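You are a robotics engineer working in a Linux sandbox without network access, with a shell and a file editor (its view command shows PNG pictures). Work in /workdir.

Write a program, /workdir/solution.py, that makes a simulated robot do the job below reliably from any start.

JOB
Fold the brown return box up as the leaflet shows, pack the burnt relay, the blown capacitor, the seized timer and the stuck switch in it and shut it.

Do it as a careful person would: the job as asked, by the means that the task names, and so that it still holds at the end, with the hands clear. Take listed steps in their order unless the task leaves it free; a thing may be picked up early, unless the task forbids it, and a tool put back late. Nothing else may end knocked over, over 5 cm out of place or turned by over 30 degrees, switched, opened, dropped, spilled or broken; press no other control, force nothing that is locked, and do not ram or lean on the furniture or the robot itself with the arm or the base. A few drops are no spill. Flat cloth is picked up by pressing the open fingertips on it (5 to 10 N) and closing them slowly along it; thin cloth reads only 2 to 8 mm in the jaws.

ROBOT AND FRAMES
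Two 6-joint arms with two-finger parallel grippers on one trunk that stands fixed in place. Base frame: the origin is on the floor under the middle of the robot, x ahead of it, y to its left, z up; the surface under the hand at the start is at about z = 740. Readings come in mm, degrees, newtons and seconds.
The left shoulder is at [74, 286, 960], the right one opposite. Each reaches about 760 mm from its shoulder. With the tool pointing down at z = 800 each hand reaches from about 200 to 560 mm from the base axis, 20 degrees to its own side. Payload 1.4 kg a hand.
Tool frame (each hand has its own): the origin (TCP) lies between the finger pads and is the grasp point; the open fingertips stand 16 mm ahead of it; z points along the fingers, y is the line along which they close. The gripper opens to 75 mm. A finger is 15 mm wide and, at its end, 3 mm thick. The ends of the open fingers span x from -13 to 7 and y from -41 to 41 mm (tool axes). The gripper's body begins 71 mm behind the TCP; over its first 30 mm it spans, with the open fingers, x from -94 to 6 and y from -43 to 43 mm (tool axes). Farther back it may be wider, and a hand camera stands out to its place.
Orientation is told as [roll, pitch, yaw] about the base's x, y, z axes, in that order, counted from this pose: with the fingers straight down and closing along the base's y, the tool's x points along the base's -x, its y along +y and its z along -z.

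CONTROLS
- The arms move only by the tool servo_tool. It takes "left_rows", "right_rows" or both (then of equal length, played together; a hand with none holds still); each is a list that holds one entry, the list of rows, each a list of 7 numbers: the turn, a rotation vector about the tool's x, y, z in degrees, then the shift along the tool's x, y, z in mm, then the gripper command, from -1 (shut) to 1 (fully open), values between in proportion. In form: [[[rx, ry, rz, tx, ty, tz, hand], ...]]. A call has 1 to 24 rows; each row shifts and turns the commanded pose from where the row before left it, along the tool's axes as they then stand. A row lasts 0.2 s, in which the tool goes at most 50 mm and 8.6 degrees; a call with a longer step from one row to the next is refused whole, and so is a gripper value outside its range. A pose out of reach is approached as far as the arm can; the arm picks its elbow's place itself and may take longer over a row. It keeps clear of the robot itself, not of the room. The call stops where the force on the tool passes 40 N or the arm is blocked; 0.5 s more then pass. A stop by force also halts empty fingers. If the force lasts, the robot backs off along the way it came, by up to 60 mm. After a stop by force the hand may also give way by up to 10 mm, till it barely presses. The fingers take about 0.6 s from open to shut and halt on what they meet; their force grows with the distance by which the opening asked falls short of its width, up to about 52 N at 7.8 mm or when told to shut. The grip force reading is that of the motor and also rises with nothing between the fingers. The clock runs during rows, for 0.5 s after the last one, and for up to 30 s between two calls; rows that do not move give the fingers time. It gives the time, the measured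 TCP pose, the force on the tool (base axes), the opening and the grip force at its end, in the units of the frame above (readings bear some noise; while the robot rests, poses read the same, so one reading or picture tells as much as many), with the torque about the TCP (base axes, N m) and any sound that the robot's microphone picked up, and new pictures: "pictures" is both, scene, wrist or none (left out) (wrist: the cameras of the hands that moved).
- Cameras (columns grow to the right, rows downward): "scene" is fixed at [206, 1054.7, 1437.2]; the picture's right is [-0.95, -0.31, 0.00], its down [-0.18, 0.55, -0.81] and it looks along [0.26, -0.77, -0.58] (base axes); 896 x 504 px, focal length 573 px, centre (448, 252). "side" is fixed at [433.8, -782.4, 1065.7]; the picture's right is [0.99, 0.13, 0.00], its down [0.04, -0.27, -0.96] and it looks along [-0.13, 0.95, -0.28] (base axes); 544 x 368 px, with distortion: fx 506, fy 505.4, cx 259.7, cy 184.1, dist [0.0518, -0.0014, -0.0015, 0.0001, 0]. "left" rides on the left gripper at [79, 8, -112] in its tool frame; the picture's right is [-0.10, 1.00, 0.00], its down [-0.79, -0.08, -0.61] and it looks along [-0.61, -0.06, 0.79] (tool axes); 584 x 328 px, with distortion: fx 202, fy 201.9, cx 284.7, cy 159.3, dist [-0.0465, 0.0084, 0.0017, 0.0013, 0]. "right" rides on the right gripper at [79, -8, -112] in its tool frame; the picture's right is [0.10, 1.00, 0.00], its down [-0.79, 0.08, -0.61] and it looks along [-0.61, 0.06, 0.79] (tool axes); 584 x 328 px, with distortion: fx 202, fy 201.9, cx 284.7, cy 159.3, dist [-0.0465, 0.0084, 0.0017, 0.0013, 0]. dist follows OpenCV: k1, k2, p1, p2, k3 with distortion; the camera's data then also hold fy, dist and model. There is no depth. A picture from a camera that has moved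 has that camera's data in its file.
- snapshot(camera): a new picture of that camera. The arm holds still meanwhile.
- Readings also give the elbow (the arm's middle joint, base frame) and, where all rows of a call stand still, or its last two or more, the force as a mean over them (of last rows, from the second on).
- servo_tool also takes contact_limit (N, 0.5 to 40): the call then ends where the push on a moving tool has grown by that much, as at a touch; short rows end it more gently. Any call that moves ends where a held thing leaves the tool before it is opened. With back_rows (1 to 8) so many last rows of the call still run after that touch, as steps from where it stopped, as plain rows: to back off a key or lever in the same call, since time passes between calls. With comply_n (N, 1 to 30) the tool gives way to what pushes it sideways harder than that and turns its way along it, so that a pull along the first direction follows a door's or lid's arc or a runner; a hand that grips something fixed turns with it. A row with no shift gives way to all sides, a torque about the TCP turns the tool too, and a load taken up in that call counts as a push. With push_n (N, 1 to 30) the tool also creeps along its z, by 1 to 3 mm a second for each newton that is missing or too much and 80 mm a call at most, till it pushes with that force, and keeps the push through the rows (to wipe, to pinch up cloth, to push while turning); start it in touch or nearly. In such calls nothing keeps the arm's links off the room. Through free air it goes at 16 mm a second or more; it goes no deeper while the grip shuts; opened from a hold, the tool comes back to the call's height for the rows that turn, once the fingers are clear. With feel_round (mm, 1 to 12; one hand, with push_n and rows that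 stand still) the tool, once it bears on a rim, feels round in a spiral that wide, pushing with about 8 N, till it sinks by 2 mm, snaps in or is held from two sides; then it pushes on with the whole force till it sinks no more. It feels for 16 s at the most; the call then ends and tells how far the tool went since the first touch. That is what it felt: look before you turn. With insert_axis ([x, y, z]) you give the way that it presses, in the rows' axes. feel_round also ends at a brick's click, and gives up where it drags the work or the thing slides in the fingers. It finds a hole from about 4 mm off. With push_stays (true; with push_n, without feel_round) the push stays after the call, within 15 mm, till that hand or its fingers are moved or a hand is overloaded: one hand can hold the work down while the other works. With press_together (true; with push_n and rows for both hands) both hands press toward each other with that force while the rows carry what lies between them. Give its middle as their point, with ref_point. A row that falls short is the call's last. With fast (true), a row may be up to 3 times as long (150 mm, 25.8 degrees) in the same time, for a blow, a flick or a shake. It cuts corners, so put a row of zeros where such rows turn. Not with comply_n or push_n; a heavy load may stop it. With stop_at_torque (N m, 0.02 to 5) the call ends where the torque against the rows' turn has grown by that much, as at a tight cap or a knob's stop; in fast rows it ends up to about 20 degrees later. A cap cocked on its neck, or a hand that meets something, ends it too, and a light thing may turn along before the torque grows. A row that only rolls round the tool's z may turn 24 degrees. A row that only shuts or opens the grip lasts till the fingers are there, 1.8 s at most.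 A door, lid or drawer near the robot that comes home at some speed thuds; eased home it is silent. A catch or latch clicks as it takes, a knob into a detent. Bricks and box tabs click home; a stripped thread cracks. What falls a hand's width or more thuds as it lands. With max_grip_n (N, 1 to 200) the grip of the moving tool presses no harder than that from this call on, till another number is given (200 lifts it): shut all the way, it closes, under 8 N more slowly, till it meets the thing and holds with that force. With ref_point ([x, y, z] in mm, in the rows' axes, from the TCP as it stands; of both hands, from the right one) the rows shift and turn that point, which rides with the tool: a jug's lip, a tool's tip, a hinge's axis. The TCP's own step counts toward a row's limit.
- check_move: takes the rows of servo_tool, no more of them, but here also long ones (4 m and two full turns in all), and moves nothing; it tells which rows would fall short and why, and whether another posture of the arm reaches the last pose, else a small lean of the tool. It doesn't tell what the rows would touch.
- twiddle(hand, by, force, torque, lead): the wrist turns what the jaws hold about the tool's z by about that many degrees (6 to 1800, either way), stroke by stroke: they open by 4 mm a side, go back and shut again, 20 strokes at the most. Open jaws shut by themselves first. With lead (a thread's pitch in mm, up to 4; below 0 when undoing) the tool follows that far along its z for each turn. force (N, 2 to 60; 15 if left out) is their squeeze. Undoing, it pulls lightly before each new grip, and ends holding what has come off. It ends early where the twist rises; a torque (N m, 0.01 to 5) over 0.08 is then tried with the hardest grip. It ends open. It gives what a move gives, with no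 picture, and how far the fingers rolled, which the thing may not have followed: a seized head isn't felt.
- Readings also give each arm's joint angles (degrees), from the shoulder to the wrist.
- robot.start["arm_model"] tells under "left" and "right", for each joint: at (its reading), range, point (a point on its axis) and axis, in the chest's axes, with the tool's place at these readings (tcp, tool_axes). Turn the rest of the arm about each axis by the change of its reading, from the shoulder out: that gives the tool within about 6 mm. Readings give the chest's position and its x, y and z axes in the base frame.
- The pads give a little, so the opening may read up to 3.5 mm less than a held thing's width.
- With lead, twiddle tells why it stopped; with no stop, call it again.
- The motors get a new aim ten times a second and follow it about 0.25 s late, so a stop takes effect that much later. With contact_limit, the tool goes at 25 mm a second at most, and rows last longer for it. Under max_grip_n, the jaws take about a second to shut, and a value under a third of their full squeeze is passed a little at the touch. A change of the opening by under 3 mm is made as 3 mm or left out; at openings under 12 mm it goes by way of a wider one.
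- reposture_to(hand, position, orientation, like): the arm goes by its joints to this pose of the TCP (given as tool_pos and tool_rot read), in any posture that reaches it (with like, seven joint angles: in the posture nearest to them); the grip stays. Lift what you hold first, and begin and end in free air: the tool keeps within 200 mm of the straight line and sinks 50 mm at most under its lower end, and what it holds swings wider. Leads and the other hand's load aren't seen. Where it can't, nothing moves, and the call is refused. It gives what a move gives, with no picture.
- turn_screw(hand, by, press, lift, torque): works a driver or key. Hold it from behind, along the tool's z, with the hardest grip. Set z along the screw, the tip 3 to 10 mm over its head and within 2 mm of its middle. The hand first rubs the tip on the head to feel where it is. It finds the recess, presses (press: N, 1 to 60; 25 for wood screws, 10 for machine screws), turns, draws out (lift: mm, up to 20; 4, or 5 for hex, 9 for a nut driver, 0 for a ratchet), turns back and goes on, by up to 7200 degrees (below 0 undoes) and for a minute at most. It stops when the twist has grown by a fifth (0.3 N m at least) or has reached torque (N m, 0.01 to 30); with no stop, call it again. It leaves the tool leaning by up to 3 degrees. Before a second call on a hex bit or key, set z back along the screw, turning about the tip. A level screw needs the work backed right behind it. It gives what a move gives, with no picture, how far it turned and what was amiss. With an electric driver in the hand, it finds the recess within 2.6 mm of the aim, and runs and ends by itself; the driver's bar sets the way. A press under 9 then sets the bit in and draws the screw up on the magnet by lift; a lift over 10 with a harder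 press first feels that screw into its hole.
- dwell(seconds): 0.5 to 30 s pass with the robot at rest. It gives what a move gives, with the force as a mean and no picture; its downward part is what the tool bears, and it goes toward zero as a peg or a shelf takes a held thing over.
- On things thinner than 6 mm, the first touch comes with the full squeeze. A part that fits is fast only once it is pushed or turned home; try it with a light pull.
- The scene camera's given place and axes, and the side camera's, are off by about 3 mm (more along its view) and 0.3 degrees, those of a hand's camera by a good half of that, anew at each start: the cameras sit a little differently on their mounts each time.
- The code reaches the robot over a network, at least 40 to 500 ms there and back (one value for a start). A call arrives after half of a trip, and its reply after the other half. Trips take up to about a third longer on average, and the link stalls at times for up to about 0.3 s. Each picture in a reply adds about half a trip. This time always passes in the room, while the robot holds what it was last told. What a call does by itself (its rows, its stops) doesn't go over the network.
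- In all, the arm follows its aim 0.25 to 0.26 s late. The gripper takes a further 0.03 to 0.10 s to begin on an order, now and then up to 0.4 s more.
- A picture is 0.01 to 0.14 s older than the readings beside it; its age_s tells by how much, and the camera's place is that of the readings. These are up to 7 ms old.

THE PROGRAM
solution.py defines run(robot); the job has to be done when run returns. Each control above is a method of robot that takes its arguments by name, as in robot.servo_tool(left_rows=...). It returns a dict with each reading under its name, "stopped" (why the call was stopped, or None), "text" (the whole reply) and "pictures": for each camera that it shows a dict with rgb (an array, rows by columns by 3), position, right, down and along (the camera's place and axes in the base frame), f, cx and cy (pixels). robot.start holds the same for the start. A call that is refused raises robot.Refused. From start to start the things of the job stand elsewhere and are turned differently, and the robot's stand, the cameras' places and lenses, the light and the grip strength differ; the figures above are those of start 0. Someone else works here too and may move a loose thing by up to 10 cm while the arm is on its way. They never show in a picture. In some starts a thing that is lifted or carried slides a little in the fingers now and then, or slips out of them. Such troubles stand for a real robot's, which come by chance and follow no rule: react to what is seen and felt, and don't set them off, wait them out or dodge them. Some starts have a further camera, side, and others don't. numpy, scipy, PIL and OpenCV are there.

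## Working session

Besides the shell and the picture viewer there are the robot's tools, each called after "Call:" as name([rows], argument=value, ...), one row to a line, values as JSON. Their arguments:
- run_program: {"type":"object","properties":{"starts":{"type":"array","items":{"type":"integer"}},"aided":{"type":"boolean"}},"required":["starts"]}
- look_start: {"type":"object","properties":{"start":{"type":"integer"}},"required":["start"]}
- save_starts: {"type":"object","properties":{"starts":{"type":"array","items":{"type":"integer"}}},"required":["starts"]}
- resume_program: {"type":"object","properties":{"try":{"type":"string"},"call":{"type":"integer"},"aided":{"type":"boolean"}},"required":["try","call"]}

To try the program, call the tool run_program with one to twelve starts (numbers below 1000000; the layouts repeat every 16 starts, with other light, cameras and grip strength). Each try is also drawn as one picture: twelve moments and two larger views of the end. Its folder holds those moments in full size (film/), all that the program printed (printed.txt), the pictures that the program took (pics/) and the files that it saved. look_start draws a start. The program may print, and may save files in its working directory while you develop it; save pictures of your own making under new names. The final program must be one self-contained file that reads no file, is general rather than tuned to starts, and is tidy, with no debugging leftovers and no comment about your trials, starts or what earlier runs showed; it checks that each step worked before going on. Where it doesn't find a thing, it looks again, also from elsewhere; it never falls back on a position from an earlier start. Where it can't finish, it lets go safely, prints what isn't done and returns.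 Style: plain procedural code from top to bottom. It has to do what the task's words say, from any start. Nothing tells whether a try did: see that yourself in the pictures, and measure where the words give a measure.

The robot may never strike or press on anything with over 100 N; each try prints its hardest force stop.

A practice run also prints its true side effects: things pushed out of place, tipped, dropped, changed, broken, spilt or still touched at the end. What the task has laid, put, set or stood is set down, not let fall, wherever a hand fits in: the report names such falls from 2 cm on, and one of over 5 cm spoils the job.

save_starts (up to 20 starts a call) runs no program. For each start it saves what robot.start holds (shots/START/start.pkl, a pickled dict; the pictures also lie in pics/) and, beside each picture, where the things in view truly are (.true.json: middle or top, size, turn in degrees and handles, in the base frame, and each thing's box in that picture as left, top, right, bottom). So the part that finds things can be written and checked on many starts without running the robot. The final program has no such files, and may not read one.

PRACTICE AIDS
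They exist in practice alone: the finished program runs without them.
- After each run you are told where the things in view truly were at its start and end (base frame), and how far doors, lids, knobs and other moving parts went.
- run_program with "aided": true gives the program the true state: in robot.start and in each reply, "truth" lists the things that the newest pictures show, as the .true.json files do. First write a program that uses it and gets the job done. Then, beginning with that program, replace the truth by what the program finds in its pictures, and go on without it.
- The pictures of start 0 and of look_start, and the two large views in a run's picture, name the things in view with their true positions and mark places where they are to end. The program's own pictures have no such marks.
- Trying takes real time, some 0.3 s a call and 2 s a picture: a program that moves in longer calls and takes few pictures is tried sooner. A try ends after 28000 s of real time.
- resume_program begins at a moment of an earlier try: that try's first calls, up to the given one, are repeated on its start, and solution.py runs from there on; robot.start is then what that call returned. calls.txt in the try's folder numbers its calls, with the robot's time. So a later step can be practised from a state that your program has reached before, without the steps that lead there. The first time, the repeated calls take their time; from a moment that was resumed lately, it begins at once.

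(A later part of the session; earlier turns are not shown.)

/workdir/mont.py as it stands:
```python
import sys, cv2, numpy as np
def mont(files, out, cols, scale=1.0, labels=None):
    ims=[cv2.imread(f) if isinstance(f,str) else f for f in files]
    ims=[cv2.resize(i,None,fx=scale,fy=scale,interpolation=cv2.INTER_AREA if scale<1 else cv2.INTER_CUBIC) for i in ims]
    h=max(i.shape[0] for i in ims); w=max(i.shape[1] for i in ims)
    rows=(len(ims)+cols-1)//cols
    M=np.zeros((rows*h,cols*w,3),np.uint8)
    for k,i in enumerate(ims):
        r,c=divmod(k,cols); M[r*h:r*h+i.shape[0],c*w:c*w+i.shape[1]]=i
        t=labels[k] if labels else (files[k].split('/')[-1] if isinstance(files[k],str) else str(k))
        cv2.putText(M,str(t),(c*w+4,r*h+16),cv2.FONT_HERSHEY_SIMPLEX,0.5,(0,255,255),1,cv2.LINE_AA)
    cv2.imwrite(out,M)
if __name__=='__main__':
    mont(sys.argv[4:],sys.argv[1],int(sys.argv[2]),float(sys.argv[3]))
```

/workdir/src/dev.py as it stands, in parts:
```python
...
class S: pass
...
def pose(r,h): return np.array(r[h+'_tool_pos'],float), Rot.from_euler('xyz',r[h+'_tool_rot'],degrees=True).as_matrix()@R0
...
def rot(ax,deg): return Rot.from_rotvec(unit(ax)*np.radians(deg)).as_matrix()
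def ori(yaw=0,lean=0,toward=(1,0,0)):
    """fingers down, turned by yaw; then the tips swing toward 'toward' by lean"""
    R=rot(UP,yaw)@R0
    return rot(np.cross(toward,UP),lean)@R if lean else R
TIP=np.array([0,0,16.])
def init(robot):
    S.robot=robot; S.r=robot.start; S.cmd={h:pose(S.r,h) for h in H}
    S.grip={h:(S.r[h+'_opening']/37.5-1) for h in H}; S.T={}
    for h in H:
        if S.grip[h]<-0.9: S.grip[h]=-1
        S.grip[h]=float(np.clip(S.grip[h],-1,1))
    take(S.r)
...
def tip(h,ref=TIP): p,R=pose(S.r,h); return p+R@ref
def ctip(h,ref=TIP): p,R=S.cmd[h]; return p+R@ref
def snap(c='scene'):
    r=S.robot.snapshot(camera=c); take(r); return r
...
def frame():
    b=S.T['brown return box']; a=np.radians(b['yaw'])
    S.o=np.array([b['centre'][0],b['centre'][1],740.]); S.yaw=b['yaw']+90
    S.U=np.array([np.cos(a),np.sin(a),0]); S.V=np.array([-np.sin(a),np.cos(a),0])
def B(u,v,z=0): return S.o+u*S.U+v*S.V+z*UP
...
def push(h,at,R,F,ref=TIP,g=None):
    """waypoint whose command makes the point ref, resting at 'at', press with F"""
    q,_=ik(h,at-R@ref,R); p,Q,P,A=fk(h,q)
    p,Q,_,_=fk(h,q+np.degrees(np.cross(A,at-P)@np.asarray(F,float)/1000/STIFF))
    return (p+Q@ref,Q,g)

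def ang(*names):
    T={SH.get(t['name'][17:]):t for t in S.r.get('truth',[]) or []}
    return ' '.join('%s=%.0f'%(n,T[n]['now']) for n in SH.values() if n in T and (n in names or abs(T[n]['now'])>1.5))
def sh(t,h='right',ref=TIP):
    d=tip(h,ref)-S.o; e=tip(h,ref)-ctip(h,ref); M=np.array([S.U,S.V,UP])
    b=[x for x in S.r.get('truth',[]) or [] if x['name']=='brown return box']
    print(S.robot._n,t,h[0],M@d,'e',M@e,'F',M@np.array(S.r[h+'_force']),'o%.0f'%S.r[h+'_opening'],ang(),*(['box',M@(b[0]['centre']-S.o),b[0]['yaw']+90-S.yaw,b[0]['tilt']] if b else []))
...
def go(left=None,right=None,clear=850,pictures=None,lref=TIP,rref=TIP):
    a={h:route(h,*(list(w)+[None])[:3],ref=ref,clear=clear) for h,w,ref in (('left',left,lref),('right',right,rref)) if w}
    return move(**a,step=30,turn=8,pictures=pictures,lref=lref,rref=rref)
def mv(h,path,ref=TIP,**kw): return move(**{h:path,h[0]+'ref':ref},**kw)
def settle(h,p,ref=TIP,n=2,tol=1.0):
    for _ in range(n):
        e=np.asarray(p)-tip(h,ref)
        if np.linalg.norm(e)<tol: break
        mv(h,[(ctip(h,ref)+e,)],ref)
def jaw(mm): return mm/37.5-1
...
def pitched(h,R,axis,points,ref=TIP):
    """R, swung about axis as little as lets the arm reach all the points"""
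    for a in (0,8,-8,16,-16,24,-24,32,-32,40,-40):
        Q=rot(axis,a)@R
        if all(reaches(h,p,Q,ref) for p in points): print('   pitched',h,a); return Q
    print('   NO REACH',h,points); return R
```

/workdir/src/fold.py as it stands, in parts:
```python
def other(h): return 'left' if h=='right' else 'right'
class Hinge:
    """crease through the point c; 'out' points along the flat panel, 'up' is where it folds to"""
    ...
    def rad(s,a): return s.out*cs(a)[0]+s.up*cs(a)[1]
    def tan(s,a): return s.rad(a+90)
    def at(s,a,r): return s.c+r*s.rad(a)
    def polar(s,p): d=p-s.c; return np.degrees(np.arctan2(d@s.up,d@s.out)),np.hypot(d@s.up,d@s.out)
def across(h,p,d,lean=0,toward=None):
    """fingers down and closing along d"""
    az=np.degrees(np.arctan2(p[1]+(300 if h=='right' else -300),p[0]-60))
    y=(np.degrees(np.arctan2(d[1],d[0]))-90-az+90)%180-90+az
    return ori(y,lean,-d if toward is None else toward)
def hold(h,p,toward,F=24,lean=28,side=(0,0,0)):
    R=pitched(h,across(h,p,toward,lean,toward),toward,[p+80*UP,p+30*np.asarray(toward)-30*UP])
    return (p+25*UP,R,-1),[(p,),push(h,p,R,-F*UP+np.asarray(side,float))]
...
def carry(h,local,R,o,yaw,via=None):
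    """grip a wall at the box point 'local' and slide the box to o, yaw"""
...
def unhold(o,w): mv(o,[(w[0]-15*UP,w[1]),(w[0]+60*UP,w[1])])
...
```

View /workdir/v/a.png

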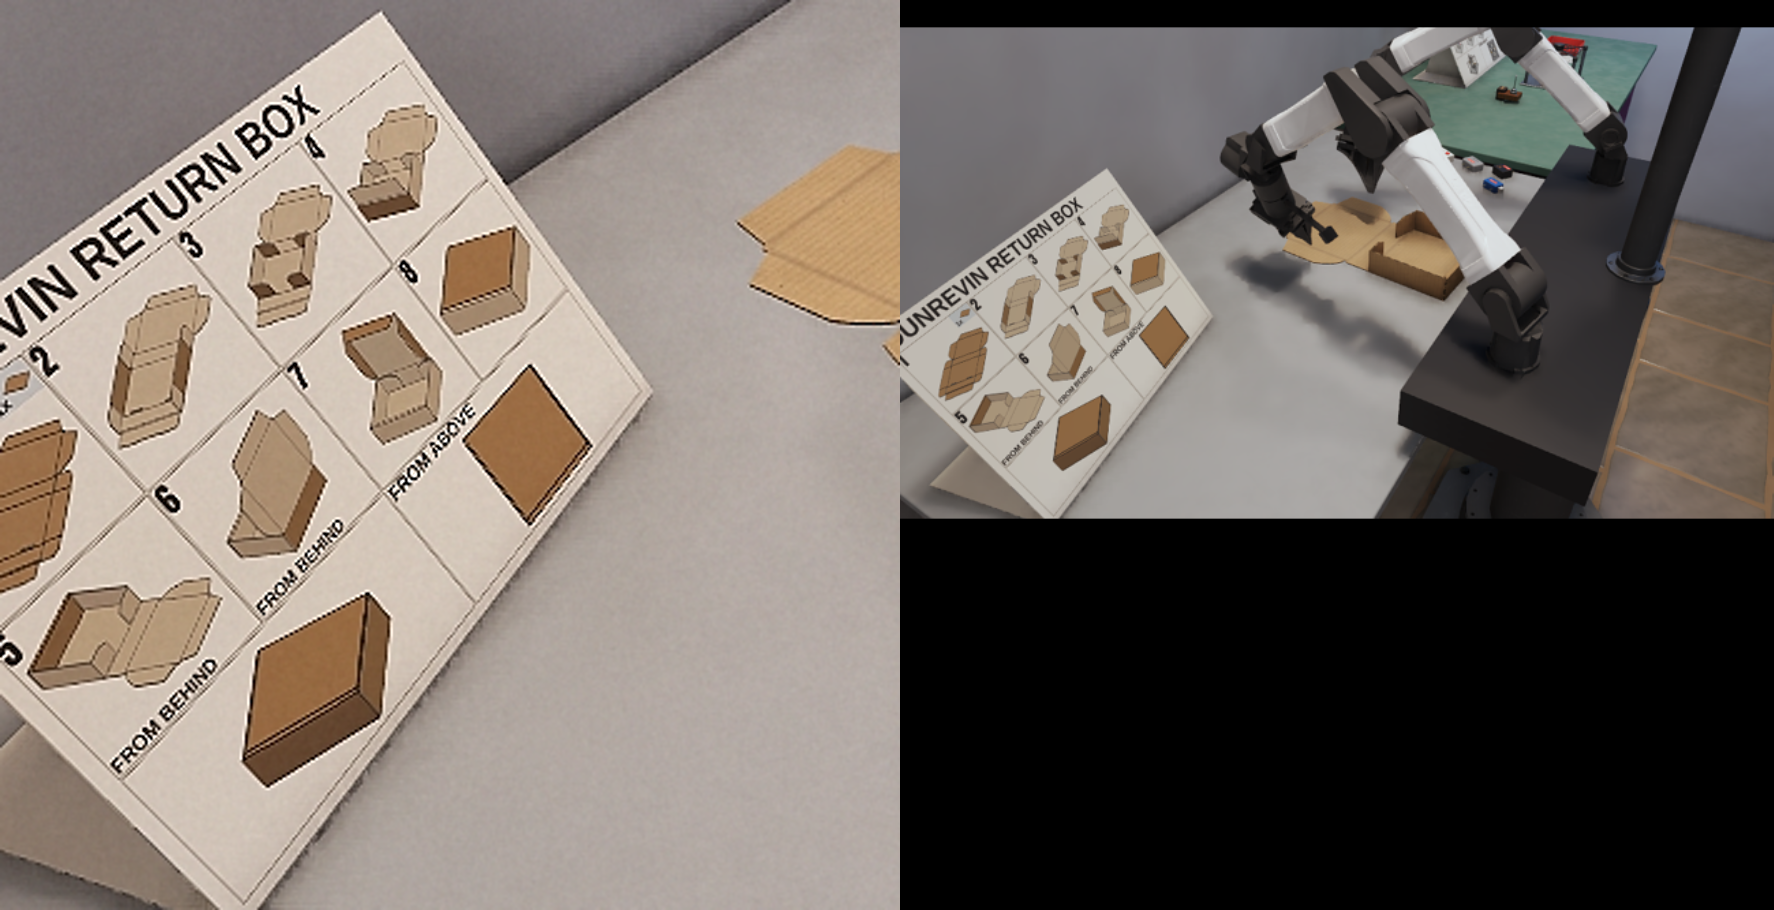

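```bash
cd /workdir; cat >> src/fold.py <<'EOF'
def kink(h,s,peak=35):
    """grip a side wall and rock the tray about the back crease, the lid resting on the table"""
    p=B(s*91.5,20,28); c=B(0,81.5,0); R=rot(S.U,peak/2)@across(h,p,S.U)
    go(**{h:(p-40*R[:,2],R,jaw(40))},clear=830); mv(h,[(p,)],step=12); settle(h,p,n=1)
    mv(h,[(ctip(h),None,-1,1)],max_grip_n=45); print('grip',S.r[h+'_opening'],S.r[h+'_finger_force'])
    e=ctip(h)-p
    def w(a): Q=rot(S.U,-a); return (c+Q@(p-c)+e,Q@R)
    mv(h,[w(a) for a in np.linspace(0,peak,5)[1:]],step=12,turn=5,pictures='both'); sh('kinked',h)
    mv(h,[w(a) for a in np.linspace(peak,0,5)[1:]],step=12,turn=5)
    mv(h,[(ctip(h),None,jaw(30),1),(ctip(h)-50*R[:,2],)],pictures='scene'); sh('rest',h)
def flapfold(h,K,L,holdat,peak=175,M=0.3,name=''):
    o=other(h)
    def RR(lean): return across(h,K.at(0,L),K.out,lean)
    P=pitched(h,RR(30),K.out,[K.at(0,L+30)+30*UP,K.at(170,L+20)])@RR(30).T
    R=P@RR(50)
    w,path=hold(o,holdat,K.out,side=3*K.out); w=(w[0]+30*UP,)+w[1:]
    go(**{h:(K.at(0,L+25)+20*UP,R,-1),o:w},clear=830)
    mv(h,[(K.at(0,L+25)+3*UP,),(K.at(0,L-11)+3*UP,)],step=8,pictures='wrist'); sh('under',h)
    mv(o,path,step=10,pictures='both'); sh('held',o)
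    def lean(a): return np.interp(a,[20,70],[50,30])
    def pt(a):
        l=lean(a); return K.at(a,L+3)+12*K.rad(284-l) if a<104-l else K.at(a+5*(a<165),L-11)
    def F(a): return M*1000/(L-4)*np.interp(a,[10,90,180],[0.5,0.9,1.3])*K.tan(a)-np.interp(a,[0,30,70],[4,4,0])*K.rad(a)
    mv(h,[push(h,pt(a),P@RR(lean(a)),F(a)) for a in range(20,91,10)],step=8,pictures='wrist'); sh('90',h); print('   polar',K.polar(tip(h)))
    R=P@RR(30)
    mv(h,[push(h,pt(a),R,F(a)) for a in [*range(100,peak-4,10),peak]],step=8,pictures='wrist'); sh('peak',h); print('   polar',K.polar(tip(h)))
    if peak>165: mv(h,[push(h,pt(170),R,-20*UP)],step=6,pictures='both'); sh('press',h)
    mv(h,[(K.at(a,L-8),R) for a in range(peak-10,int(peak*0.45),-20)]+[(K.at(peak*0.45,L+30),),(K.at(peak*0.45,L+30)+50*UP,)],step=10,pictures='wrist'); sh('free',h)
    unhold(o,w)
EOF
cat > src/e10.py <<'EOF'
def run(robot):
    init(robot); snap(); frame()
    go(left=((330,250,880),ori(0),-1))
    kink('right',-1,40); frame(); print(S.o,S.yaw)
    flapfold('left',Hinge(B(0,283.7,1.5),S.V),40.3,B(0,190,3))
    snap(); sh('done'); frame()
EOF
cat src/dev.py src/fold.py src/e10.py > solution.py
```

```text
(no output)
```

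Call:
resume_program(try="027_start8", call=226, aided=true)

```text
start 8: the program ran to its end; ended at 545 s after 20 calls; force stops 0; side effects: none; picture: runs/036_start8/film.png
truly, at the start (base frame, mm): brown return box middle [312.0, 97.0, 741.0], turned -94.0 degrees; burnt relay middle [457.0, -112.0, 750.0], turned 40.0 degrees; brown return box inside top [314.0, 97.0, 743.0], turned -94.0 degrees; blown capacitor middle [372.0, -146.0, 750.0], turned 150.0 degrees; seized timer middle [378.0, -219.0, 751.0], turned -89.0 degrees; stuck switch middle [259.0, -134.0, 750.0], turned 139.0 degrees; brown return box left side middle [321.0, 213.0, 741.0], turned to 0.0 degrees (shut 90.0, open 0.0); brown return box back wall middle [418.0, 89.0, 741.0], turned to -0.0 degrees (shut 90.0, open 0.0); brown return box front wall middle [206.0, 106.0, 741.0], turned to -0.0 degrees (shut 90.0, open 0.0); brown return box right side middle [303.0, -18.0, 741.0], turned to 0.0 degrees (shut 90.0, open 0.0); brown return box wall top middle [178.0, 108.0, 741.0], turned to -0.0 degrees (shut 90.0, open 0.0); brown return box left back ear middle [426.0, 205.0, 741.0], turned to 0.0 degrees (shut 90.0, open 0.0); brown return box left front ear middle [214.0, 221.0, 741.0], turned to -0.0 degrees (shut 90.0, open 0.0); brown return box inner wall middle [151.0, 110.0, 741.0], turned to -0.0 degrees (shut 90.0, open 0.0); brown return box right back ear middle [409.0, -26.0, 741.0], turned to 0.0 degrees (shut 90.0, open 0.0); brown return box right front ear middle [196.0, -10.0, 741.0], turned to -0.0 degrees (shut 90.0, open 0.0)
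truly, at the end (base frame, mm): brown return box middle [411.0, -126.0, 742.0], turned -12.0 degrees; burnt relay middle [304.0, -444.0, 750.0], turned -35.0 degrees; brown return box inside top [411.0, -125.0, 743.0], turned -12.0 degrees; blown capacitor middle [381.0, -445.0, 750.0], turned 145.0 degrees; seized timer middle [469.0, -452.0, 751.0], turned 148.0 degrees; stuck switch middle [295.0, -361.0, 750.0], turned 153.0 degrees; brown return box lid flap middle [473.0, 157.0, 767.0], turned to 68.3 degrees (shut 90.0, open 0.0); brown return box lid middle [455.0, 76.0, 745.0], turned to 2.5 degrees (shut 90.0, open 0.0); brown return box back wall middle [434.0, -23.0, 742.0], turned to -0.2 degrees (shut 90.0, open 0.0); brown return box right back ear middle [493.0, -57.0, 767.0], turned to 74.7 degrees (shut 90.0, open 0.0); brown return box right lid wing middle [559.0, 56.0, 745.0], turned to 0.1 degrees (shut 90.0, open 0.0); brown return box left back ear middle [366.0, -35.0, 766.0], turned to 87.1 degrees (shut 90.0, open 0.0); brown return box left lid wing middle [353.0, 102.0, 745.0], turned to 1.4 degrees (shut 90.0, open 0.0); brown return box right side middle [501.0, -146.0, 766.0], turned to 89.0 degrees (shut 90.0, open 0.0); brown return box left side middle [322.0, -107.0, 766.0], turned to 90.5 degrees (shut 90.0, open 0.0); brown return box wall top middle [394.0, -203.0, 791.0], turned to 87.3 degrees (shut 90.0, open 0.0)
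truly, parts that move: brown return box left side turns from 90 (shut) to 0 (open) degrees: 0 at the start, 0 to 161 on the way, 90.5 at the end; brown return box back wall turns from 90 (shut) to 0 (open) degrees: -0 at the start, -1.7 to 15.5 on the way, -0.2 at the end; brown return box front wall turns from 90 (shut) to 0 (open) degrees: -0 at the start, -0.7 to 90.6 on the way, 89.4 at the end; brown return box right side turns from 90 (shut) to 0 (open) degrees: 0 at the start, 0 to 160.7 on the way, 89 at the end; brown return box wall top turns from 90 (shut) to 0 (open) degrees: -0 at the start, -0 to 98.1 on the way, 87.3 at the end; brown return box left back ear turns from 90 (shut) to 0 (open) degrees: 0 at the start, -78.3 to 167.4 on the way, 87.1 at the end; brown return box left front ear turns from 90 (shut) to 0 (open) degrees: -0 at the start, -78.3 to 160.4 on the way, 89.6 at the end; brown return box inner wall turns from 90 (shut) to 0 (open) degrees: -0 at the start, -0 to 110.6 on the way, 91.8 at the end
grip 2.0 56.1
8 kinked r [-92.7  54.9  81.4] e [-0.9  4.7 25.9] F [-1.8 -4.2  8.3] o2 RFe=90 LFe=90 RBe=75 LBe=87 RS=89 LS=91 FW=89 WT=88 IW=91 BW=16 box [ 1.1 20.6 73. ] -3.0 38
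10 rest r [-93.    1.   69.5] e [-1.2  0.2 -0. ] F [-0.1  0.6 -1.6] o30 RFe=90 LFe=90 RBe=75 LBe=87 RS=89 LS=91 FW=89 WT=87 IW=92 box [ 1.4 -1.8  1. ] -4.0 0
[ 415. -118.  740.] 75.0
   pitched left -8
   pitched right 0
   route: out of reach left [505.3 219.1 830. ] 33.16703592640926
   ! 516.5 ['the left forearm leant on something, up to 25 N', 'stops so far: 1', 'stopped in row 14 (left hand): the arm was blocked; the commanded pose is now the measured one']
   ! 519.8 ['the left forearm leant on something, up to 9 N', 'stops so far: 1']
12 under l [  3.9 322.4   8.1] e [3.9 9.4 3.6] F [2.2 4.1 1.9] o0 RBe=75 LBe=87 RS=89 LS=91 WT=87 LID=5 box [0. 0. 1.] 0.0 0
   ! 525.2 ['stops so far: 1']
   ! 526.4 ['stops so far: 1']
14 held r [ -2.9 182.3  -0.9] e [ 39.5  77.2 100.3] F [ 0.1 -2.  24.1] o0 RBe=75 LBe=87 RS=89 LS=90 IW=92 LID=2 FL=19 box [-1.2  0.7  5. ] 0.0 2
   ! 530.0 ['stops so far: 1']
15 90 l [ -1.3 259.6  37.1] e [ 6.3 17.3 -4.8] F [-1.7  3.2 -0.2] o0 RBe=75 LBe=87 RS=89 LS=90 IW=92 LID=2 FL=128 box [-1.2  0.7  5. ] 0.0 2
   polar (np.float64(124.02610203238143), np.float64(42.99488366350197))
   ! 533.6 ['stops so far: 1']
16 peak l [-12.8 240.4   5. ] e [  5.9 -24.1  36.9] F [-1.1 -2.2 10.5] o0 RBe=75 LBe=87 RS=89 LS=90 IW=92 LID=2 FL=68 box [-1.2  0.7  5. ] 0.0 2
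   polar (np.float64(175.43507203996683), np.float64(43.39133503650318))
   ! 535.7 ['stops so far: 1']
17 press l [-13.3 241.8   3.3] e [ 23.3 -41.8  64.7] F [ 1.  -3.2 20.4] o0 RBe=75 LBe=87 RS=89 LS=90 IW=92 LID=2 FL=68 box [-1.2  0.7  5. ] 0.0 2
   ! 541.2 ['stops so far: 1']
   ! 542.2 ['stops so far: 1']
19 free l [ -1.1 293.3 118. ] e [-1.1 -4.1 -2.5] F [-0.7 -0.5 -1.6] o0 RBe=75 LBe=87 RS=89 LS=90 IW=92 LID=2 FL=68 box [-1.2  0.7  5. ] 0.0 2
   ! 545.0 ['stops so far: 1']
21 done r [  0.7 186.6 115.2] e [ 0.7 -3.4 -2.8] F [-3.3 -4.2  0. ] o0 RBe=75 LBe=87 RS=89 LS=90 WT=87 LID=2 FL=68 box [-1.8 -8.8  2. ] 3.0 0
```

```bash
cd /workdir; ls runs/036_start8/pics; python3 mont.py v/a.png 3 0.7 $(ls runs/036_start8/pics/*.png | head -15)
```

```text
268_right.json
268_right.png
268_scene.json
268_scene.png
269_scene.json
269_scene.png
275_right.json
275_right.png
275_scene.json
275_scene.png
277_scene.json
277_scene.png
279_left.json
279_left.png
281_right.json
281_right.png
281_scene.json
281_scene.png
282_left.json
282_left.png
283_left.json
283_left.png
284_left.json
284_left.png
284_scene.json
284_scene.png
286_left.json
286_left.png
288_scene.json
288_scene.png
```

View /workdir/v/a.png

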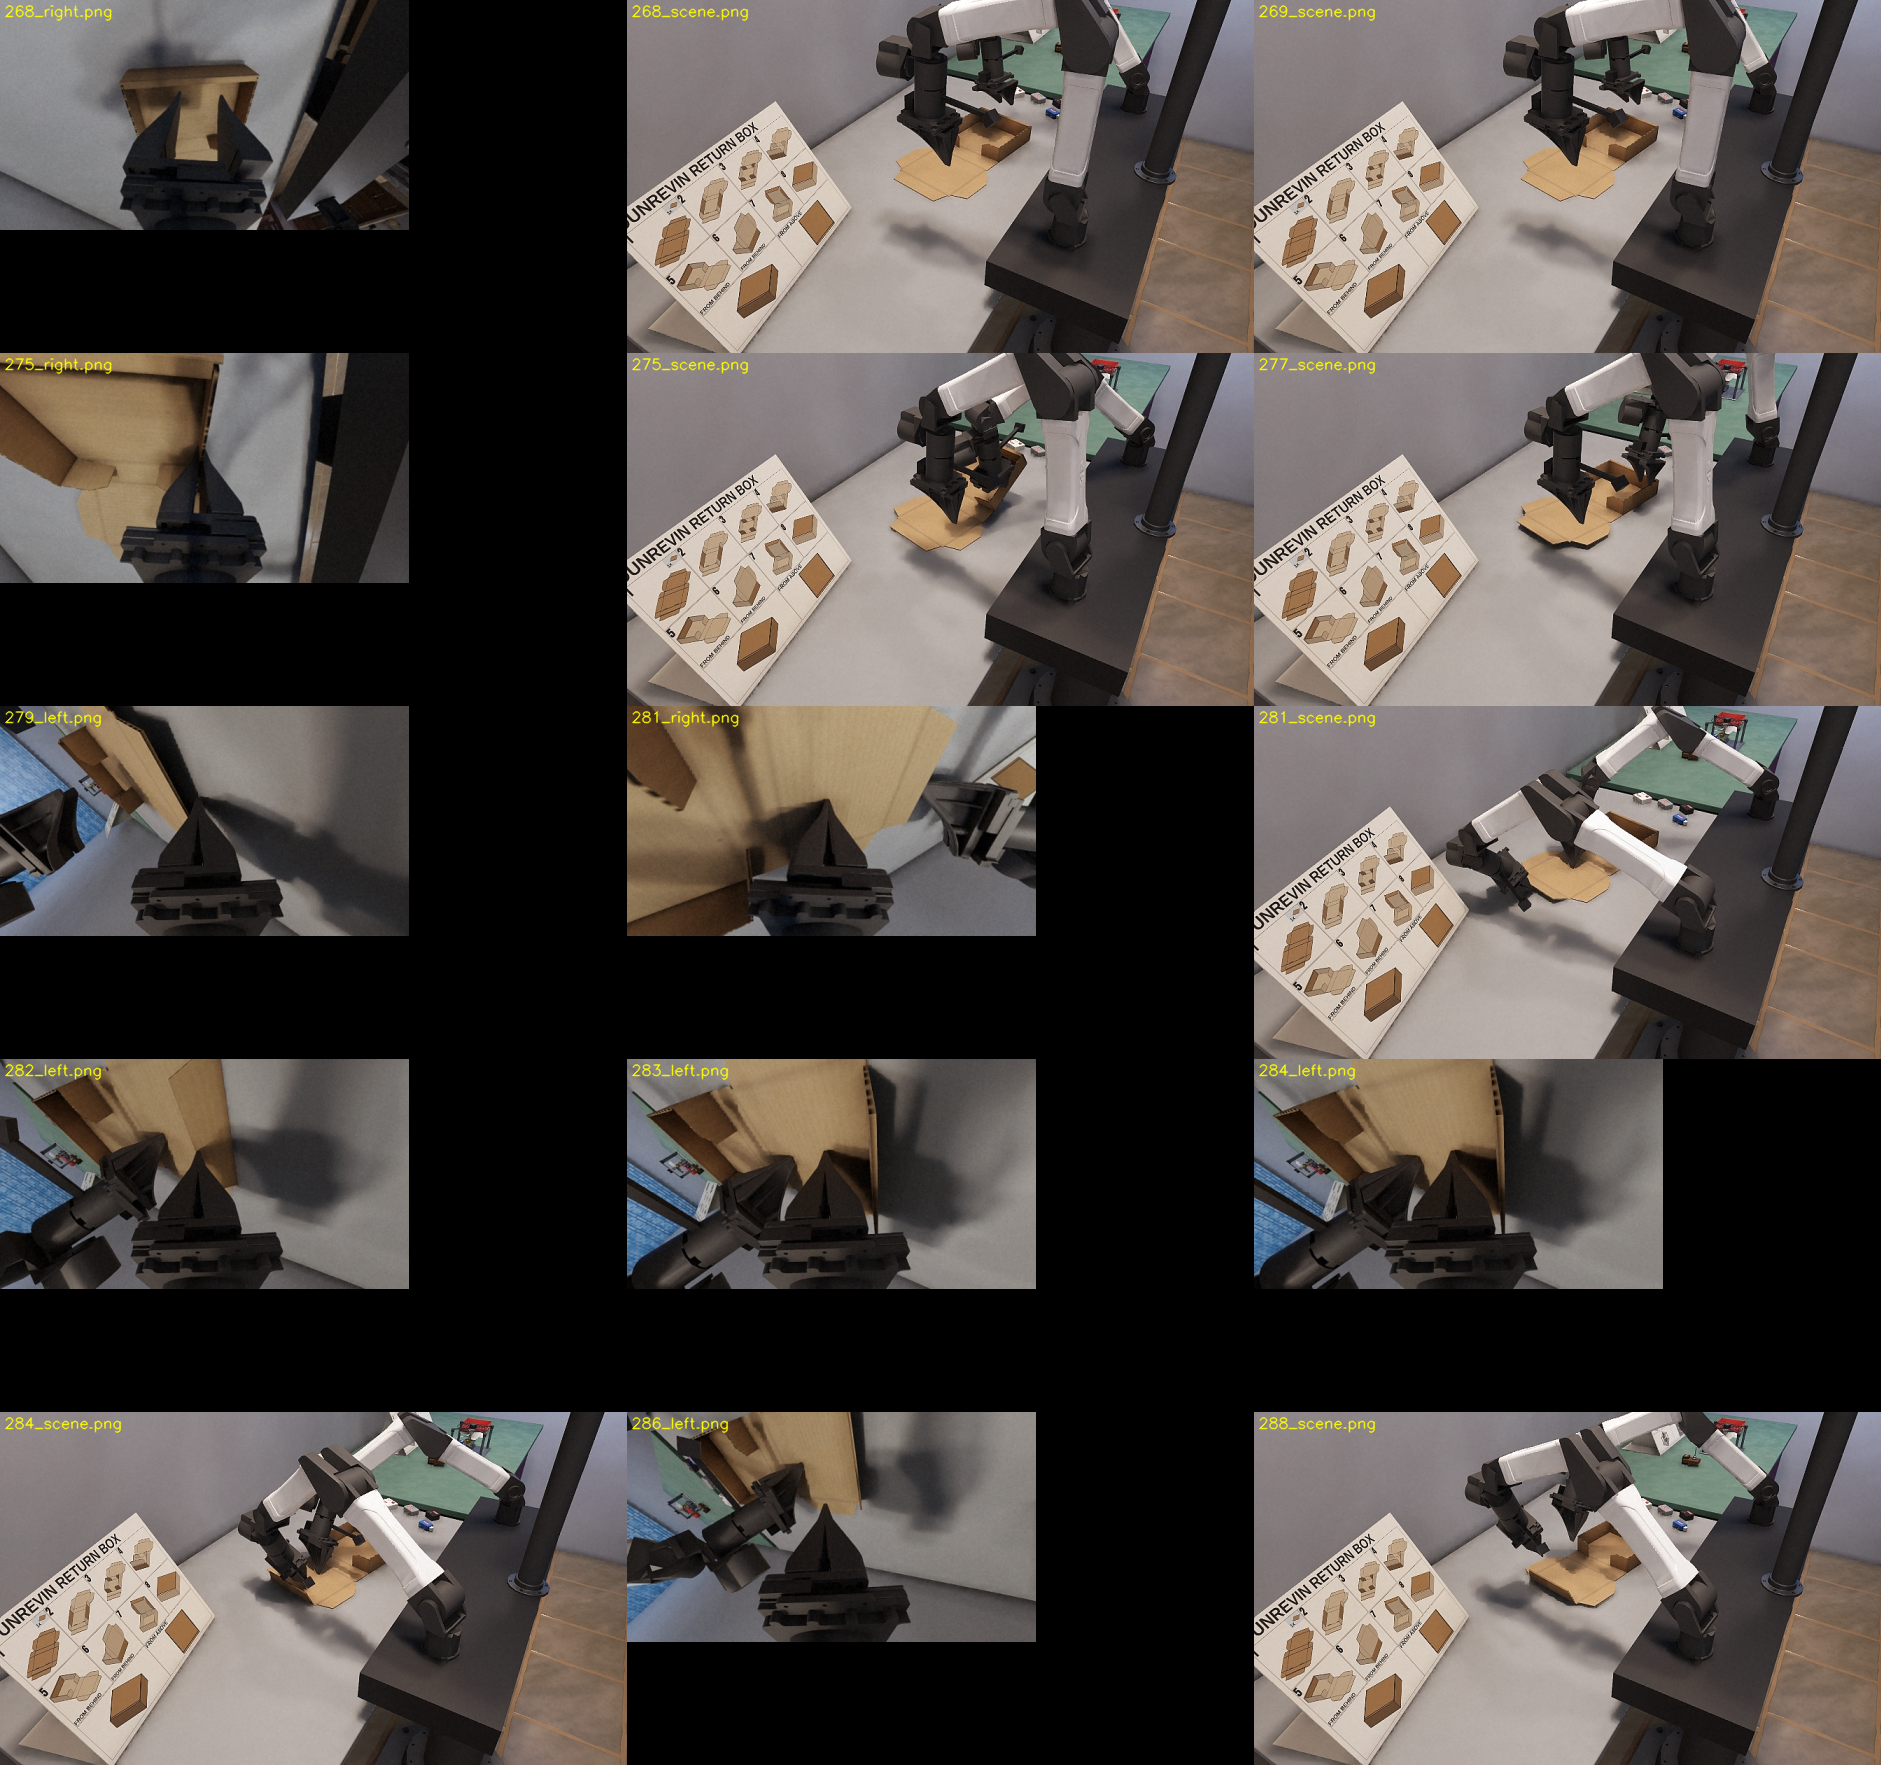

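```bash
cd /workdir; cat >> src/fold.py <<'EOF'
def force(h): return np.array(S.r[h+'_force'],float)
def track(h,path,ref=TIP,Fmax=18,pictures=None,log=None):
    """follow (point, orientation) pairs, each command keeping the lead that the load needs"""
    for k,(p,R) in enumerate(path):
        lead=ctip(h,ref)-tip(h,ref); D=S.cmd[h][1]@pose(S.r,h)[1].T
        if np.linalg.norm(force(h))>Fmax: lead*=0.8
        mv(h,[(p+lead,D@R)],ref,step=20,turn=8,pictures=pictures if k==len(path)-1 else None)
        if log: print('     ',log(tip(h,ref)),force(h),ang())
def flapfold(h,K,L,holdat,peak=175,a0=0):
    o=other(h); r=L-13
    def RR(lean): return across(h,K.at(0,L),K.out,lean)
    P=pitched(h,RR(30),K.out,[K.at(0,L+30)+30*UP,K.at(170,L+20)])@RR(30).T
    def lean(a): return np.interp(a,[20,70],[50,30])
    def pt(a):
        l=lean(a); return K.at(a,L+3)+13*K.rad(284-l) if a<104-l else K.at(a,r)-3*K.tan(a)
    w,path=hold(o,holdat,K.out,side=3*K.out); w=(w[0]+30*UP,)+w[1:]
    if a0:
        go(**{h:(pt(a0)+15*K.out+30*UP,P@RR(lean(a0)),-1),o:w},clear=830); mv(h,[(pt(a0)+15*K.out,)],step=10)
    else:
        go(**{h:(K.at(0,L+25)+20*UP,P@RR(50),-1),o:w},clear=830)
        mv(h,[(K.at(0,L+25)+3*UP,),(K.at(0,L-11)+3*UP,)],step=8,pictures='wrist'); sh('under',h)
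    mv(o,path,step=10); sh('held',o)
    def path(A): return [(pt(a),P@RR(lean(a))) for a in A]
    log=lambda p:np.array(K.polar(p))
    track(h,path(range(max(a0,20),101,13)),pictures='wrist',log=log)
    track(h,path([*range(110,peak-6,13),peak]),pictures='wrist',log=log); R=P@RR(30)
    if peak>165: mv(h,[push(h,K.at(170,r),R,-22*UP)],step=6,pictures='wrist'); sh('press',h)
    mv(h,[(K.at(a,L-10),R) for a in range(peak-10,int(peak*0.45),-20)]+[(K.at(peak*0.45,L+30),),(K.at(peak*0.45,L+30)+50*UP,)],step=10,pictures='wrist'); sh('free',h)
    unhold(o,w)
EOF
cat > src/e10.py <<'EOF'
def run(robot):
    init(robot); snap(); frame()
    flapfold('left',Hinge(B(0,283.7,1.5),S.V),40.3,B(0,190,3),a0=55)
    go(left=((330,250,880),ori(0),-1)); snap(); sh('done'); frame()
    carry('right',(91.5,20,28),across('right',B(91.5,20,28),S.U),np.array([310,0,740.]),0); frame(); print(S.o,S.yaw)
    kink('right',1,50); frame()
    for h,s in (('right',1),('left',-1)):
        flapfold(h,Hinge(B(s*86.7,215,1.5),s*S.U),42.3,B(-s*35,175,3)); snap(); sh('done'); frame()
EOF
cat src/dev.py src/fold.py src/e10.py > solution.py; tail -3 runs/036_start8/calls.txt
```

```text
244 542.2 s servo_tool
245 545.0 s servo_tool
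246 545.1 s snapshot
```

Call:
resume_program(try="036_start8", call=246, aided=true)

```text
start 8: the program ran to its end; ended at 683 s after 77 calls; force stops 0; side effects: none; picture: runs/037_start8/film.png
truly, at the start (base frame, mm): brown return box middle [312.0, 97.0, 741.0], turned -94.0 degrees; burnt relay middle [457.0, -112.0, 750.0], turned 40.0 degrees; brown return box inside top [314.0, 97.0, 743.0], turned -94.0 degrees; blown capacitor middle [372.0, -146.0, 750.0], turned 150.0 degrees; seized timer middle [378.0, -219.0, 751.0], turned -89.0 degrees; stuck switch middle [259.0, -134.0, 750.0], turned 139.0 degrees; brown return box left side middle [321.0, 213.0, 741.0], turned to 0.0 degrees (shut 90.0, open 0.0); brown return box back wall middle [418.0, 89.0, 741.0], turned to -0.0 degrees (shut 90.0, open 0.0); brown return box front wall middle [206.0, 106.0, 741.0], turned to -0.0 degrees (shut 90.0, open 0.0); brown return box right side middle [303.0, -18.0, 741.0], turned to 0.0 degrees (shut 90.0, open 0.0); brown return box wall top middle [178.0, 108.0, 741.0], turned to -0.0 degrees (shut 90.0, open 0.0); brown return box left back ear middle [426.0, 205.0, 741.0], turned to 0.0 degrees (shut 90.0, open 0.0); brown return box left front ear middle [214.0, 221.0, 741.0], turned to -0.0 degrees (shut 90.0, open 0.0); brown return box inner wall middle [151.0, 110.0, 741.0], turned to -0.0 degrees (shut 90.0, open 0.0); brown return box right back ear middle [409.0, -26.0, 741.0], turned to 0.0 degrees (shut 90.0, open 0.0); brown return box right front ear middle [196.0, -10.0, 741.0], turned to -0.0 degrees (shut 90.0, open 0.0)
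truly, at the end (base frame, mm): brown return box middle [318.0, -6.0, 741.0], turned -95.0 degrees; burnt relay middle [304.0, -444.0, 750.0], turned -35.0 degrees; brown return box inside top [319.0, -6.0, 743.0], turned -95.0 degrees; blown capacitor middle [381.0, -445.0, 750.0], turned 145.0 degrees; seized timer middle [469.0, -452.0, 751.0], turned 148.0 degrees; stuck switch middle [295.0, -361.0, 750.0], turned 153.0 degrees; brown return box left lid wing middle [536.0, 81.0, 750.0], turned to 0.6 degrees (shut 90.0, open 0.0); brown return box lid middle [524.0, -24.0, 750.0], turned to 6.2 degrees (shut 90.0, open 0.0); brown return box lid flap middle [593.0, -30.0, 777.0], turned to 100.4 degrees (shut 90.0, open 0.0); brown return box right lid wing middle [517.0, -130.0, 751.0], turned to 1.4 degrees (shut 90.0, open 0.0); brown return box right back ear middle [397.0, -79.0, 766.0], turned to 74.5 degrees (shut 90.0, open 0.0); brown return box back wall middle [423.0, -15.0, 742.0], turned to 0.1 degrees (shut 90.0, open 0.0); brown return box left back ear middle [403.0, 50.0, 766.0], turned to 86.6 degrees (shut 90.0, open 0.0); brown return box right side middle [310.0, -98.0, 766.0], turned to 89.1 degrees (shut 90.0, open 0.0); brown return box left side middle [325.0, 85.0, 766.0], turned to 90.5 degrees (shut 90.0, open 0.0); brown return box wall top middle [239.0, 1.0, 791.0], turned to 87.3 degrees (shut 90.0, open 0.0)
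truly, parts that move: brown return box left side turns from 90 (shut) to 0 (open) degrees: 0 at the start, 0 to 90.7 on the way, 90.5 at the end; brown return box back wall turns from 90 (shut) to 0 (open) degrees: -0 at the start, -0.2 to 16 on the way, 0.1 at the end; brown return box front wall turns from 90 (shut) to 0 (open) degrees: -0 at the start, -0 to 89.4 on the way, 89.4 at the end; brown return box right side turns from 90 (shut) to 0 (open) degrees: 0 at the start, 0 to 90 on the way, 89.1 at the end; brown return box wall top turns from 90 (shut) to 0 (open) degrees: -0 at the start, -0 to 90 on the way, 87.3 at the end; brown return box left back ear turns from 90 (shut) to 0 (open) degrees: 0 at the start, 0 to 87.3 on the way, 86.6 at the end; brown return box left front ear turns from 90 (shut) to 0 (open) degrees: -0 at the start, -0 to 89.6 on the way, 89.6 at the end; brown return box inner wall turns from 90 (shut) to 0 (open) degrees: -0 at the start, -0 to 91.8 on the way, 91.8 at the end
] o0 RBe=74 LBe=87 RS=89 LS=90 WT=87 LID=6 FL=100 box [ 2.9 -8.7  1. ] 4.0 0
   pitched left -16
   pitched right 0
   ! 649.5 ['stops so far: 1']
   ! 651.7 ['stops so far: 1']
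59 under l [-123.1  218.     8.7] e [-5.1  3.   4.2] F [-1.   1.8 -0.4] o0 RBe=74 LBe=87 RS=89 LS=90 WT=87 LID=6 FL=100 box [ 1.1 -2.   1. ] -1.0 0
   ! 655.9 ['stops so far: 1']
60 held r [ 34.  173.9  -0.6] e [-44.2  43.   87.7] F [ 2.7  1.9 21.7] o0 RBe=74 LBe=87 RS=89 LS=90 IW=92 LID=3 FL=100 box [ 1. -1.  9.] -1.0 3
   ! 656.7 ['stops so far: 1']
      [ 7.  37.2] [-4.8 -0.1  0.6] RBe=74 LBe=87 RS=89 LS=90 IW=92 LID=3 FL=100
   ! 657.5 ['stops so far: 1']
      [21.7 30.5] [ 3.   0.9 -1.5] RBe=74 LBe=87 RS=89 LS=90 IW=92 LID=3 FL=100
   ! 658.4 ['stops so far: 1']
      [40.5 31.6] [ 2.3 -1.  -0.9] RBe=74 LBe=87 RS=89 LS=90 IW=92 LID=3 FL=100
   ! 659.1 ['stops so far: 1']
      [52.3 31.2] [-5.9  1.4  0.7] RBe=74 LBe=87 RS=89 LS=90 IW=92 LID=3 FL=100
   ! 660.0 ['stops so far: 1']
      [71.6 33.3] [ 2.9 -0.1 -1.4] RBe=74 LBe=87 RS=89 LS=90 IW=92 LID=3 FL=100
   ! 660.8 ['stops so far: 1']
      [80.4 35. ] [1.5 0.5 0.4] RBe=74 LBe=87 RS=89 LS=90 IW=92 LID=3 FL=100
   ! 661.6 ['stops so far: 1']
      [92. 31.] [-0.4  0.4  0.1] RBe=74 LBe=87 RS=89 LS=90 IW=92 LID=3 FL=100
   ! 662.6 ['stops so far: 1']
      [104.6  27.9] [ 1.8 -0.2 -1.9] RBe=74 LBe=87 RS=89 LS=90 IW=92 LID=3 FL=100
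   ! 663.5 ['stops so far: 1']
      [118.9  30. ] [-5.5  1.5  0.1] RBe=74 LBe=87 RS=89 LS=90 IW=92 LID=3 FL=100
   ! 664.4 ['stops so far: 1']
      [129.7  30. ] [ 5.1 -1.1 -0.6] RBe=74 LBe=87 RS=89 LS=90 IW=92 LID=3 FL=100
   ! 665.1 ['stops so far: 1']
      [140.5  29.4] [ 2.6 -0.3 -0.7] RBe=74 LBe=87 RS=89 LS=90 IW=92 LID=3 FL=100
   ! 666.1 ['stops so far: 1']
      [158.6  28.3] [-5.2  1.   0.3] RBe=74 LBe=87 RS=89 LS=90 IW=92 LID=3 FL=100
   ! 666.9 ['stops so far: 1']
      [166.  29.] [0.2 0.5 0.3] RBe=74 LBe=87 RS=89 LS=90 IW=92 LID=3 FL=100
   ! 672.4 ['stops so far: 1']
74 press l [-65.4 214.9   0.2] e [50.6 82.5 94.3] F [ 0.4 -1.  19.9] o0 RBe=74 LBe=87 RS=89 LS=90 IW=92 LID=3 FL=100 box [ 1. -1.  9.] -1.0 3
   ! 677.9 ['stops so far: 1']
   ! 680.3 ['stops so far: 1']
76 free l [-103.2  214.4  119.5] e [-2.4 -0.6 -2.9] F [ 0.6  0.1 -0.1] o0 RBe=74 LBe=87 RS=89 LS=90 IW=92 LID=3 FL=100 box [ 1. -1.  9.] -1.0 3
   ! 682.8 ['stops so far: 1']
78 done r [ 33.2 172.8 116.8] e [-1.8 -2.2 -1.2] F [ 0.1  0.3 -1. ] o0 RBe=74 LBe=87 RS=89 LS=90 WT=87 LID=6 FL=100 box [-2.8 -5.1  1. ] -3.0 0
```

```bash
cd /workdir; cut -c1-170 runs/037_start8/printed.txt | grep -v 'stops so far: 1.\]$' | head -70
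```

```text
   pitched left 0
   pitched right 0
5 held r [ -4.8 188.6   0.6] e [38.2 78.  96.8] F [ 0.2 -1.9 22.8] o0 RBe=75 LBe=87 RS=89 LS=90 IW=92 FL=68 box [ 1.4 -1.7  4. ] 0.0 1
      [44.5 32.1] [1.4 0.6 0.1] RBe=75 LBe=87 RS=89 LS=90 IW=92 FL=68
      [66.7 24. ] [-3.2  0.9 -0.2] RBe=75 LBe=87 RS=89 LS=90 IW=92 FL=69
      [70.6 27.6] [0.4 0.8 0.3] RBe=75 LBe=87 RS=89 LS=90 IW=92 FL=72
      [82.5 28. ] [ 4.3  0.3 -0.3] RBe=75 LBe=87 RS=89 LS=90 IW=92 FL=82
      [96.9 28.5] [ 3.2  1.6 -0.5] RBe=75 LBe=87 RS=89 LS=90 IW=92 FL=97
      [108.8  30. ] [0.1 1.7 0.1] RBe=75 LBe=87 RS=89 LS=90 IW=92 FL=109
      [123.6  29.8] [-3.6  3.1  3.4] RBe=75 LBe=87 RS=89 LS=90 IW=92 FL=125
      [139.   29.8] [0.4 2.6 2.6] RBe=75 LBe=87 RS=89 LS=90 IW=92 FL=141
      [150.8  29.8] [0.8 3.  2.9] RBe=75 LBe=87 RS=89 LS=90 IW=92 FL=156
      [164.4  29.2] [-4.2  3.5  6. ] RBe=75 LBe=87 RS=89 LS=90 IW=92 FL=172
16 press l [  0.7 260.6   5.9] e [ 24.4 -31.2  73.9] F [-0.3 -1.1 21.8] o0 RBe=75 LBe=87 RS=89 LS=90 IW=92 FL=172 box [ 1.4 -1.7  4. ] 0.0 1
18 free l [ -0.5 297.9 118.9] e [-0.5  0.4 -1.5] F [-0.4  0.2 -0.4] o0 RBe=75 LBe=87 RS=89 LS=90 IW=92 FL=101 box [ 1.4 -1.7  4. ] 0.0 1
21 done r [ -1.  191.  118.2] e [-1.   1.   0.2] F [-0.8  0.3  0. ] o0 RBe=75 LBe=87 RS=89 LS=90 WT=87 LID=2 FL=101 box [ -0.  -14.3   2. ] 3.0 0
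grip 2.3 24.6
[323.  -5. 740.] -3.0
grip 2.0 55.8
34 kinked r [86.3 74.8 85.6] e [-7.8  9.1 25.4] F [ 4.3 -3.2  6.7] o2 RFe=90 LFe=90 RBe=76 LBe=87 RS=89 FW=89 WT=87 IW=92 BW=16 box [-3.6 48.9 87. ] -3.0 47
36 rest r [91.5  1.  69.7] e [-2.6 -0.1  1.3] F [-0.1  0.8 -0.9] o30 RFe=90 LFe=90 RBe=75 LBe=87 RS=89 LS=90 FW=89 WT=87 IW=92 box [1.5 9.1 1. ] -3.0 0
   pitched right 8
   pitched left 8
38 under r [116.9 215.4   9.8] e [-1.1  0.4  5.3] F [0.6 1.3 0. ] o0 RBe=75 LBe=87 RS=89 LS=90 IW=92 BW=2 LID=9 FL=100 box [-1.8 -2.2  1. ] 1.0 0
39 held l [-40.9 177.8   1.3] e [36.1 70.1 98. ] F [-3.4 -1.1 24.4] o0 RBe=75 LBe=87 RS=89 LS=90 IW=92 LID=3 RW=10 FL=100 box [-2.8 -2.3 10. ] 1.0 4
      [ 1.7 34.7] [-1.1 -0.7 -2.7] RBe=75 LBe=87 RS=89 LS=90 IW=92 LID=3 RW=5 FL=100
      [22.6 32.5] [-0.5 -0.4 -1.7] RBe=75 LBe=87 RS=89 LS=90 IW=92 LID=3 FL=100
      [48.6 35.3] [ 0.4  0.1 -0.6] RBe=75 LBe=87 RS=89 LS=90 IW=92 LID=3 FL=100
      [55.  31.8] [-4.2 -1.   0.2] RBe=75 LBe=87 RS=89 LS=90 IW=92 LID=3 FL=100
      [70.  32.4] [-3.6 -0.7 -0.2] RBe=75 LBe=87 RS=89 LS=90 IW=92 LID=3 FL=100
      [79.6 31.5] [-1.7 -1.7  0.3] RBe=75 LBe=87 RS=89 LS=90 IW=92 LID=3 FL=100
      [92.3 34.3] [-2.2 -1.2 -0.1] RBe=75 LBe=87 RS=89 LS=90 IW=92 LID=3 FL=100
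      [103.7  28.3] [-1.1 -0.3  0.8] RBe=75 LBe=87 RS=89 LS=90 IW=92 LID=3 FL=100
      [115.7  28.1] [-1.1  0.4  0.8] RBe=75 LBe=87 RS=89 LS=90 IW=92 LID=3 FL=100
      [131.4  31.3] [ 2.2 -0.4 -0.8] RBe=75 LBe=87 RS=89 LS=90 IW=92 LID=3 FL=100
      [140.1  30.4] [-4.7 -0.4  1.4] RBe=75 LBe=87 RS=89 LS=90 IW=92 LID=3 FL=100
      [161.6  28.3] [-1.6  0.1 -0.7] RBe=75 LBe=87 RS=89 LS=90 IW=92 LID=3 FL=100
      [165.6  29.4] [-2.3 -0.5 -0.1] RBe=75 LBe=87 RS=89 LS=90 IW=92 LID=3 FL=100
53 press r [ 61.2 213.   -0.9] e [-55.2  60.2  86.5] F [-0.4  2.2 18.1] o0 RBe=75 LBe=87 RS=89 LS=90 IW=92 LID=3 FL=100 box [-2.8 -2.3 10. ] 1.0 4
55 free r [ 98.3 212.8 121.5] e [-2.5 -2.2 -0.9] F [ 0.9 -3.5 -0.9] o0 RBe=75 LBe=87 RS=89 LS=90 IW=92 LID=3 FL=100 box [-2.8 -2.3 10. ] 1.0 4
57 done r [ 98.2 212.8 121.7] e [-2.6 -2.2 -0.7] F [-0.5  0.3 -0.9] o0 RBe=74 LBe=87 RS=89 LS=90 WT=87 LID=6 FL=100 box [ 2.9 -8.7  1. ] 4.0 0
   pitched left -16
   pitched right 0
59 under l [-123.1  218.     8.7] e [-5.1  3.   4.2] F [-1.   1.8 -0.4] o0 RBe=74 LBe=87 RS=89 LS=90 WT=87 LID=6 FL=100 box [ 1.1 -2.   1. ] -1.0 0
60 held r [ 34.  173.9  -0.6] e [-44.2  43.   87.7] F [ 2.7  1.9 21.7] o0 RBe=74 LBe=87 RS=89 LS=90 IW=92 LID=3 FL=100 box [ 1. -1.  9.] -1.0 3
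      [ 7.  37.2] [-4.8 -0.1  0.6] RBe=74 LBe=87 RS=89 LS=90 IW=92 LID=3 FL=100
      [21.7 30.5] [ 3.   0.9 -1.5] RBe=74 LBe=87 RS=89 LS=90 IW=92 LID=3 FL=100
      [40.5 31.6] [ 2.3 -1.  -0.9] RBe=74 LBe=87 RS=89 LS=90 IW=92 LID=3 FL=100
      [52.3 31.2] [-5.9  1.4  0.7] RBe=74 LBe=87 RS=89 LS=90 IW=92 LID=3 FL=100
      [71.6 33.3] [ 2.9 -0.1 -1.4] RBe=74 LBe=87 RS=89 LS=90 IW=92 LID=3 FL=100
      [80.4 35. ] [1.5 0.5 0.4] RBe=74 LBe=87 RS=89 LS=90 IW=92 LID=3 FL=100
      [92. 31.] [-0.4  0.4  0.1] RBe=74 LBe=87 RS=89 LS=90 IW=92 LID=3 FL=100
      [104.6  27.9] [ 1.8 -0.2 -1.9] RBe=74 LBe=87 RS=89 LS=90 IW=92 LID=3 FL=100
      [118.9  30. ] [-5.5  1.5  0.1] RBe=74 LBe=87 RS=89 LS=90 IW=92 LID=3 FL=100
      [129.7  30. ] [ 5.1 -1.1 -0.6] RBe=74 LBe=87 RS=89 LS=90 IW=92 LID=3 FL=100
      [140.5  29.4] [ 2.6 -0.3 -0.7] RBe=74 LBe=87 RS=89 LS=90 IW=92 LID=3 FL=100
      [158.6  28.3] [-5.2  1.   0.3] RBe=74 LBe=87 RS=89 LS=90 IW=92 LID=3 FL=100
      [166.  29.] [0.2 0.5 0.3] RBe=74 LBe=87 RS=89 LS=90 IW=92 LID=3 FL=100
74 press l [-65.4 214.9   0.2] e [50.6 82.5 94.3] F [ 0.4 -1.  19.9] o0 RBe=74 LBe=87 RS=89 LS=90 IW=92 LID=3 FL=100 box [ 1. -1.  9.] -1.0 3
76 free l [-103.2  214.4  119.5] e [-2.4 -0.6 -2.9] F [ 0.6  0.1 -0.1] o0 RBe=74 LBe=87 RS=89 LS=90 IW=92 LID=3 FL=100 box [ 1. -1.  9.] -1.0 3
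78 done r [ 33.2 172.8 116.8] e [-1.8 -2.2 -1.2] F [ 0.1  0.3 -1. ] o0 RBe=74 LBe=87 RS=89 LS=90 WT=87 LID=6 FL=100 box [-2.8 -5.1  1. ] -3.0 0
```

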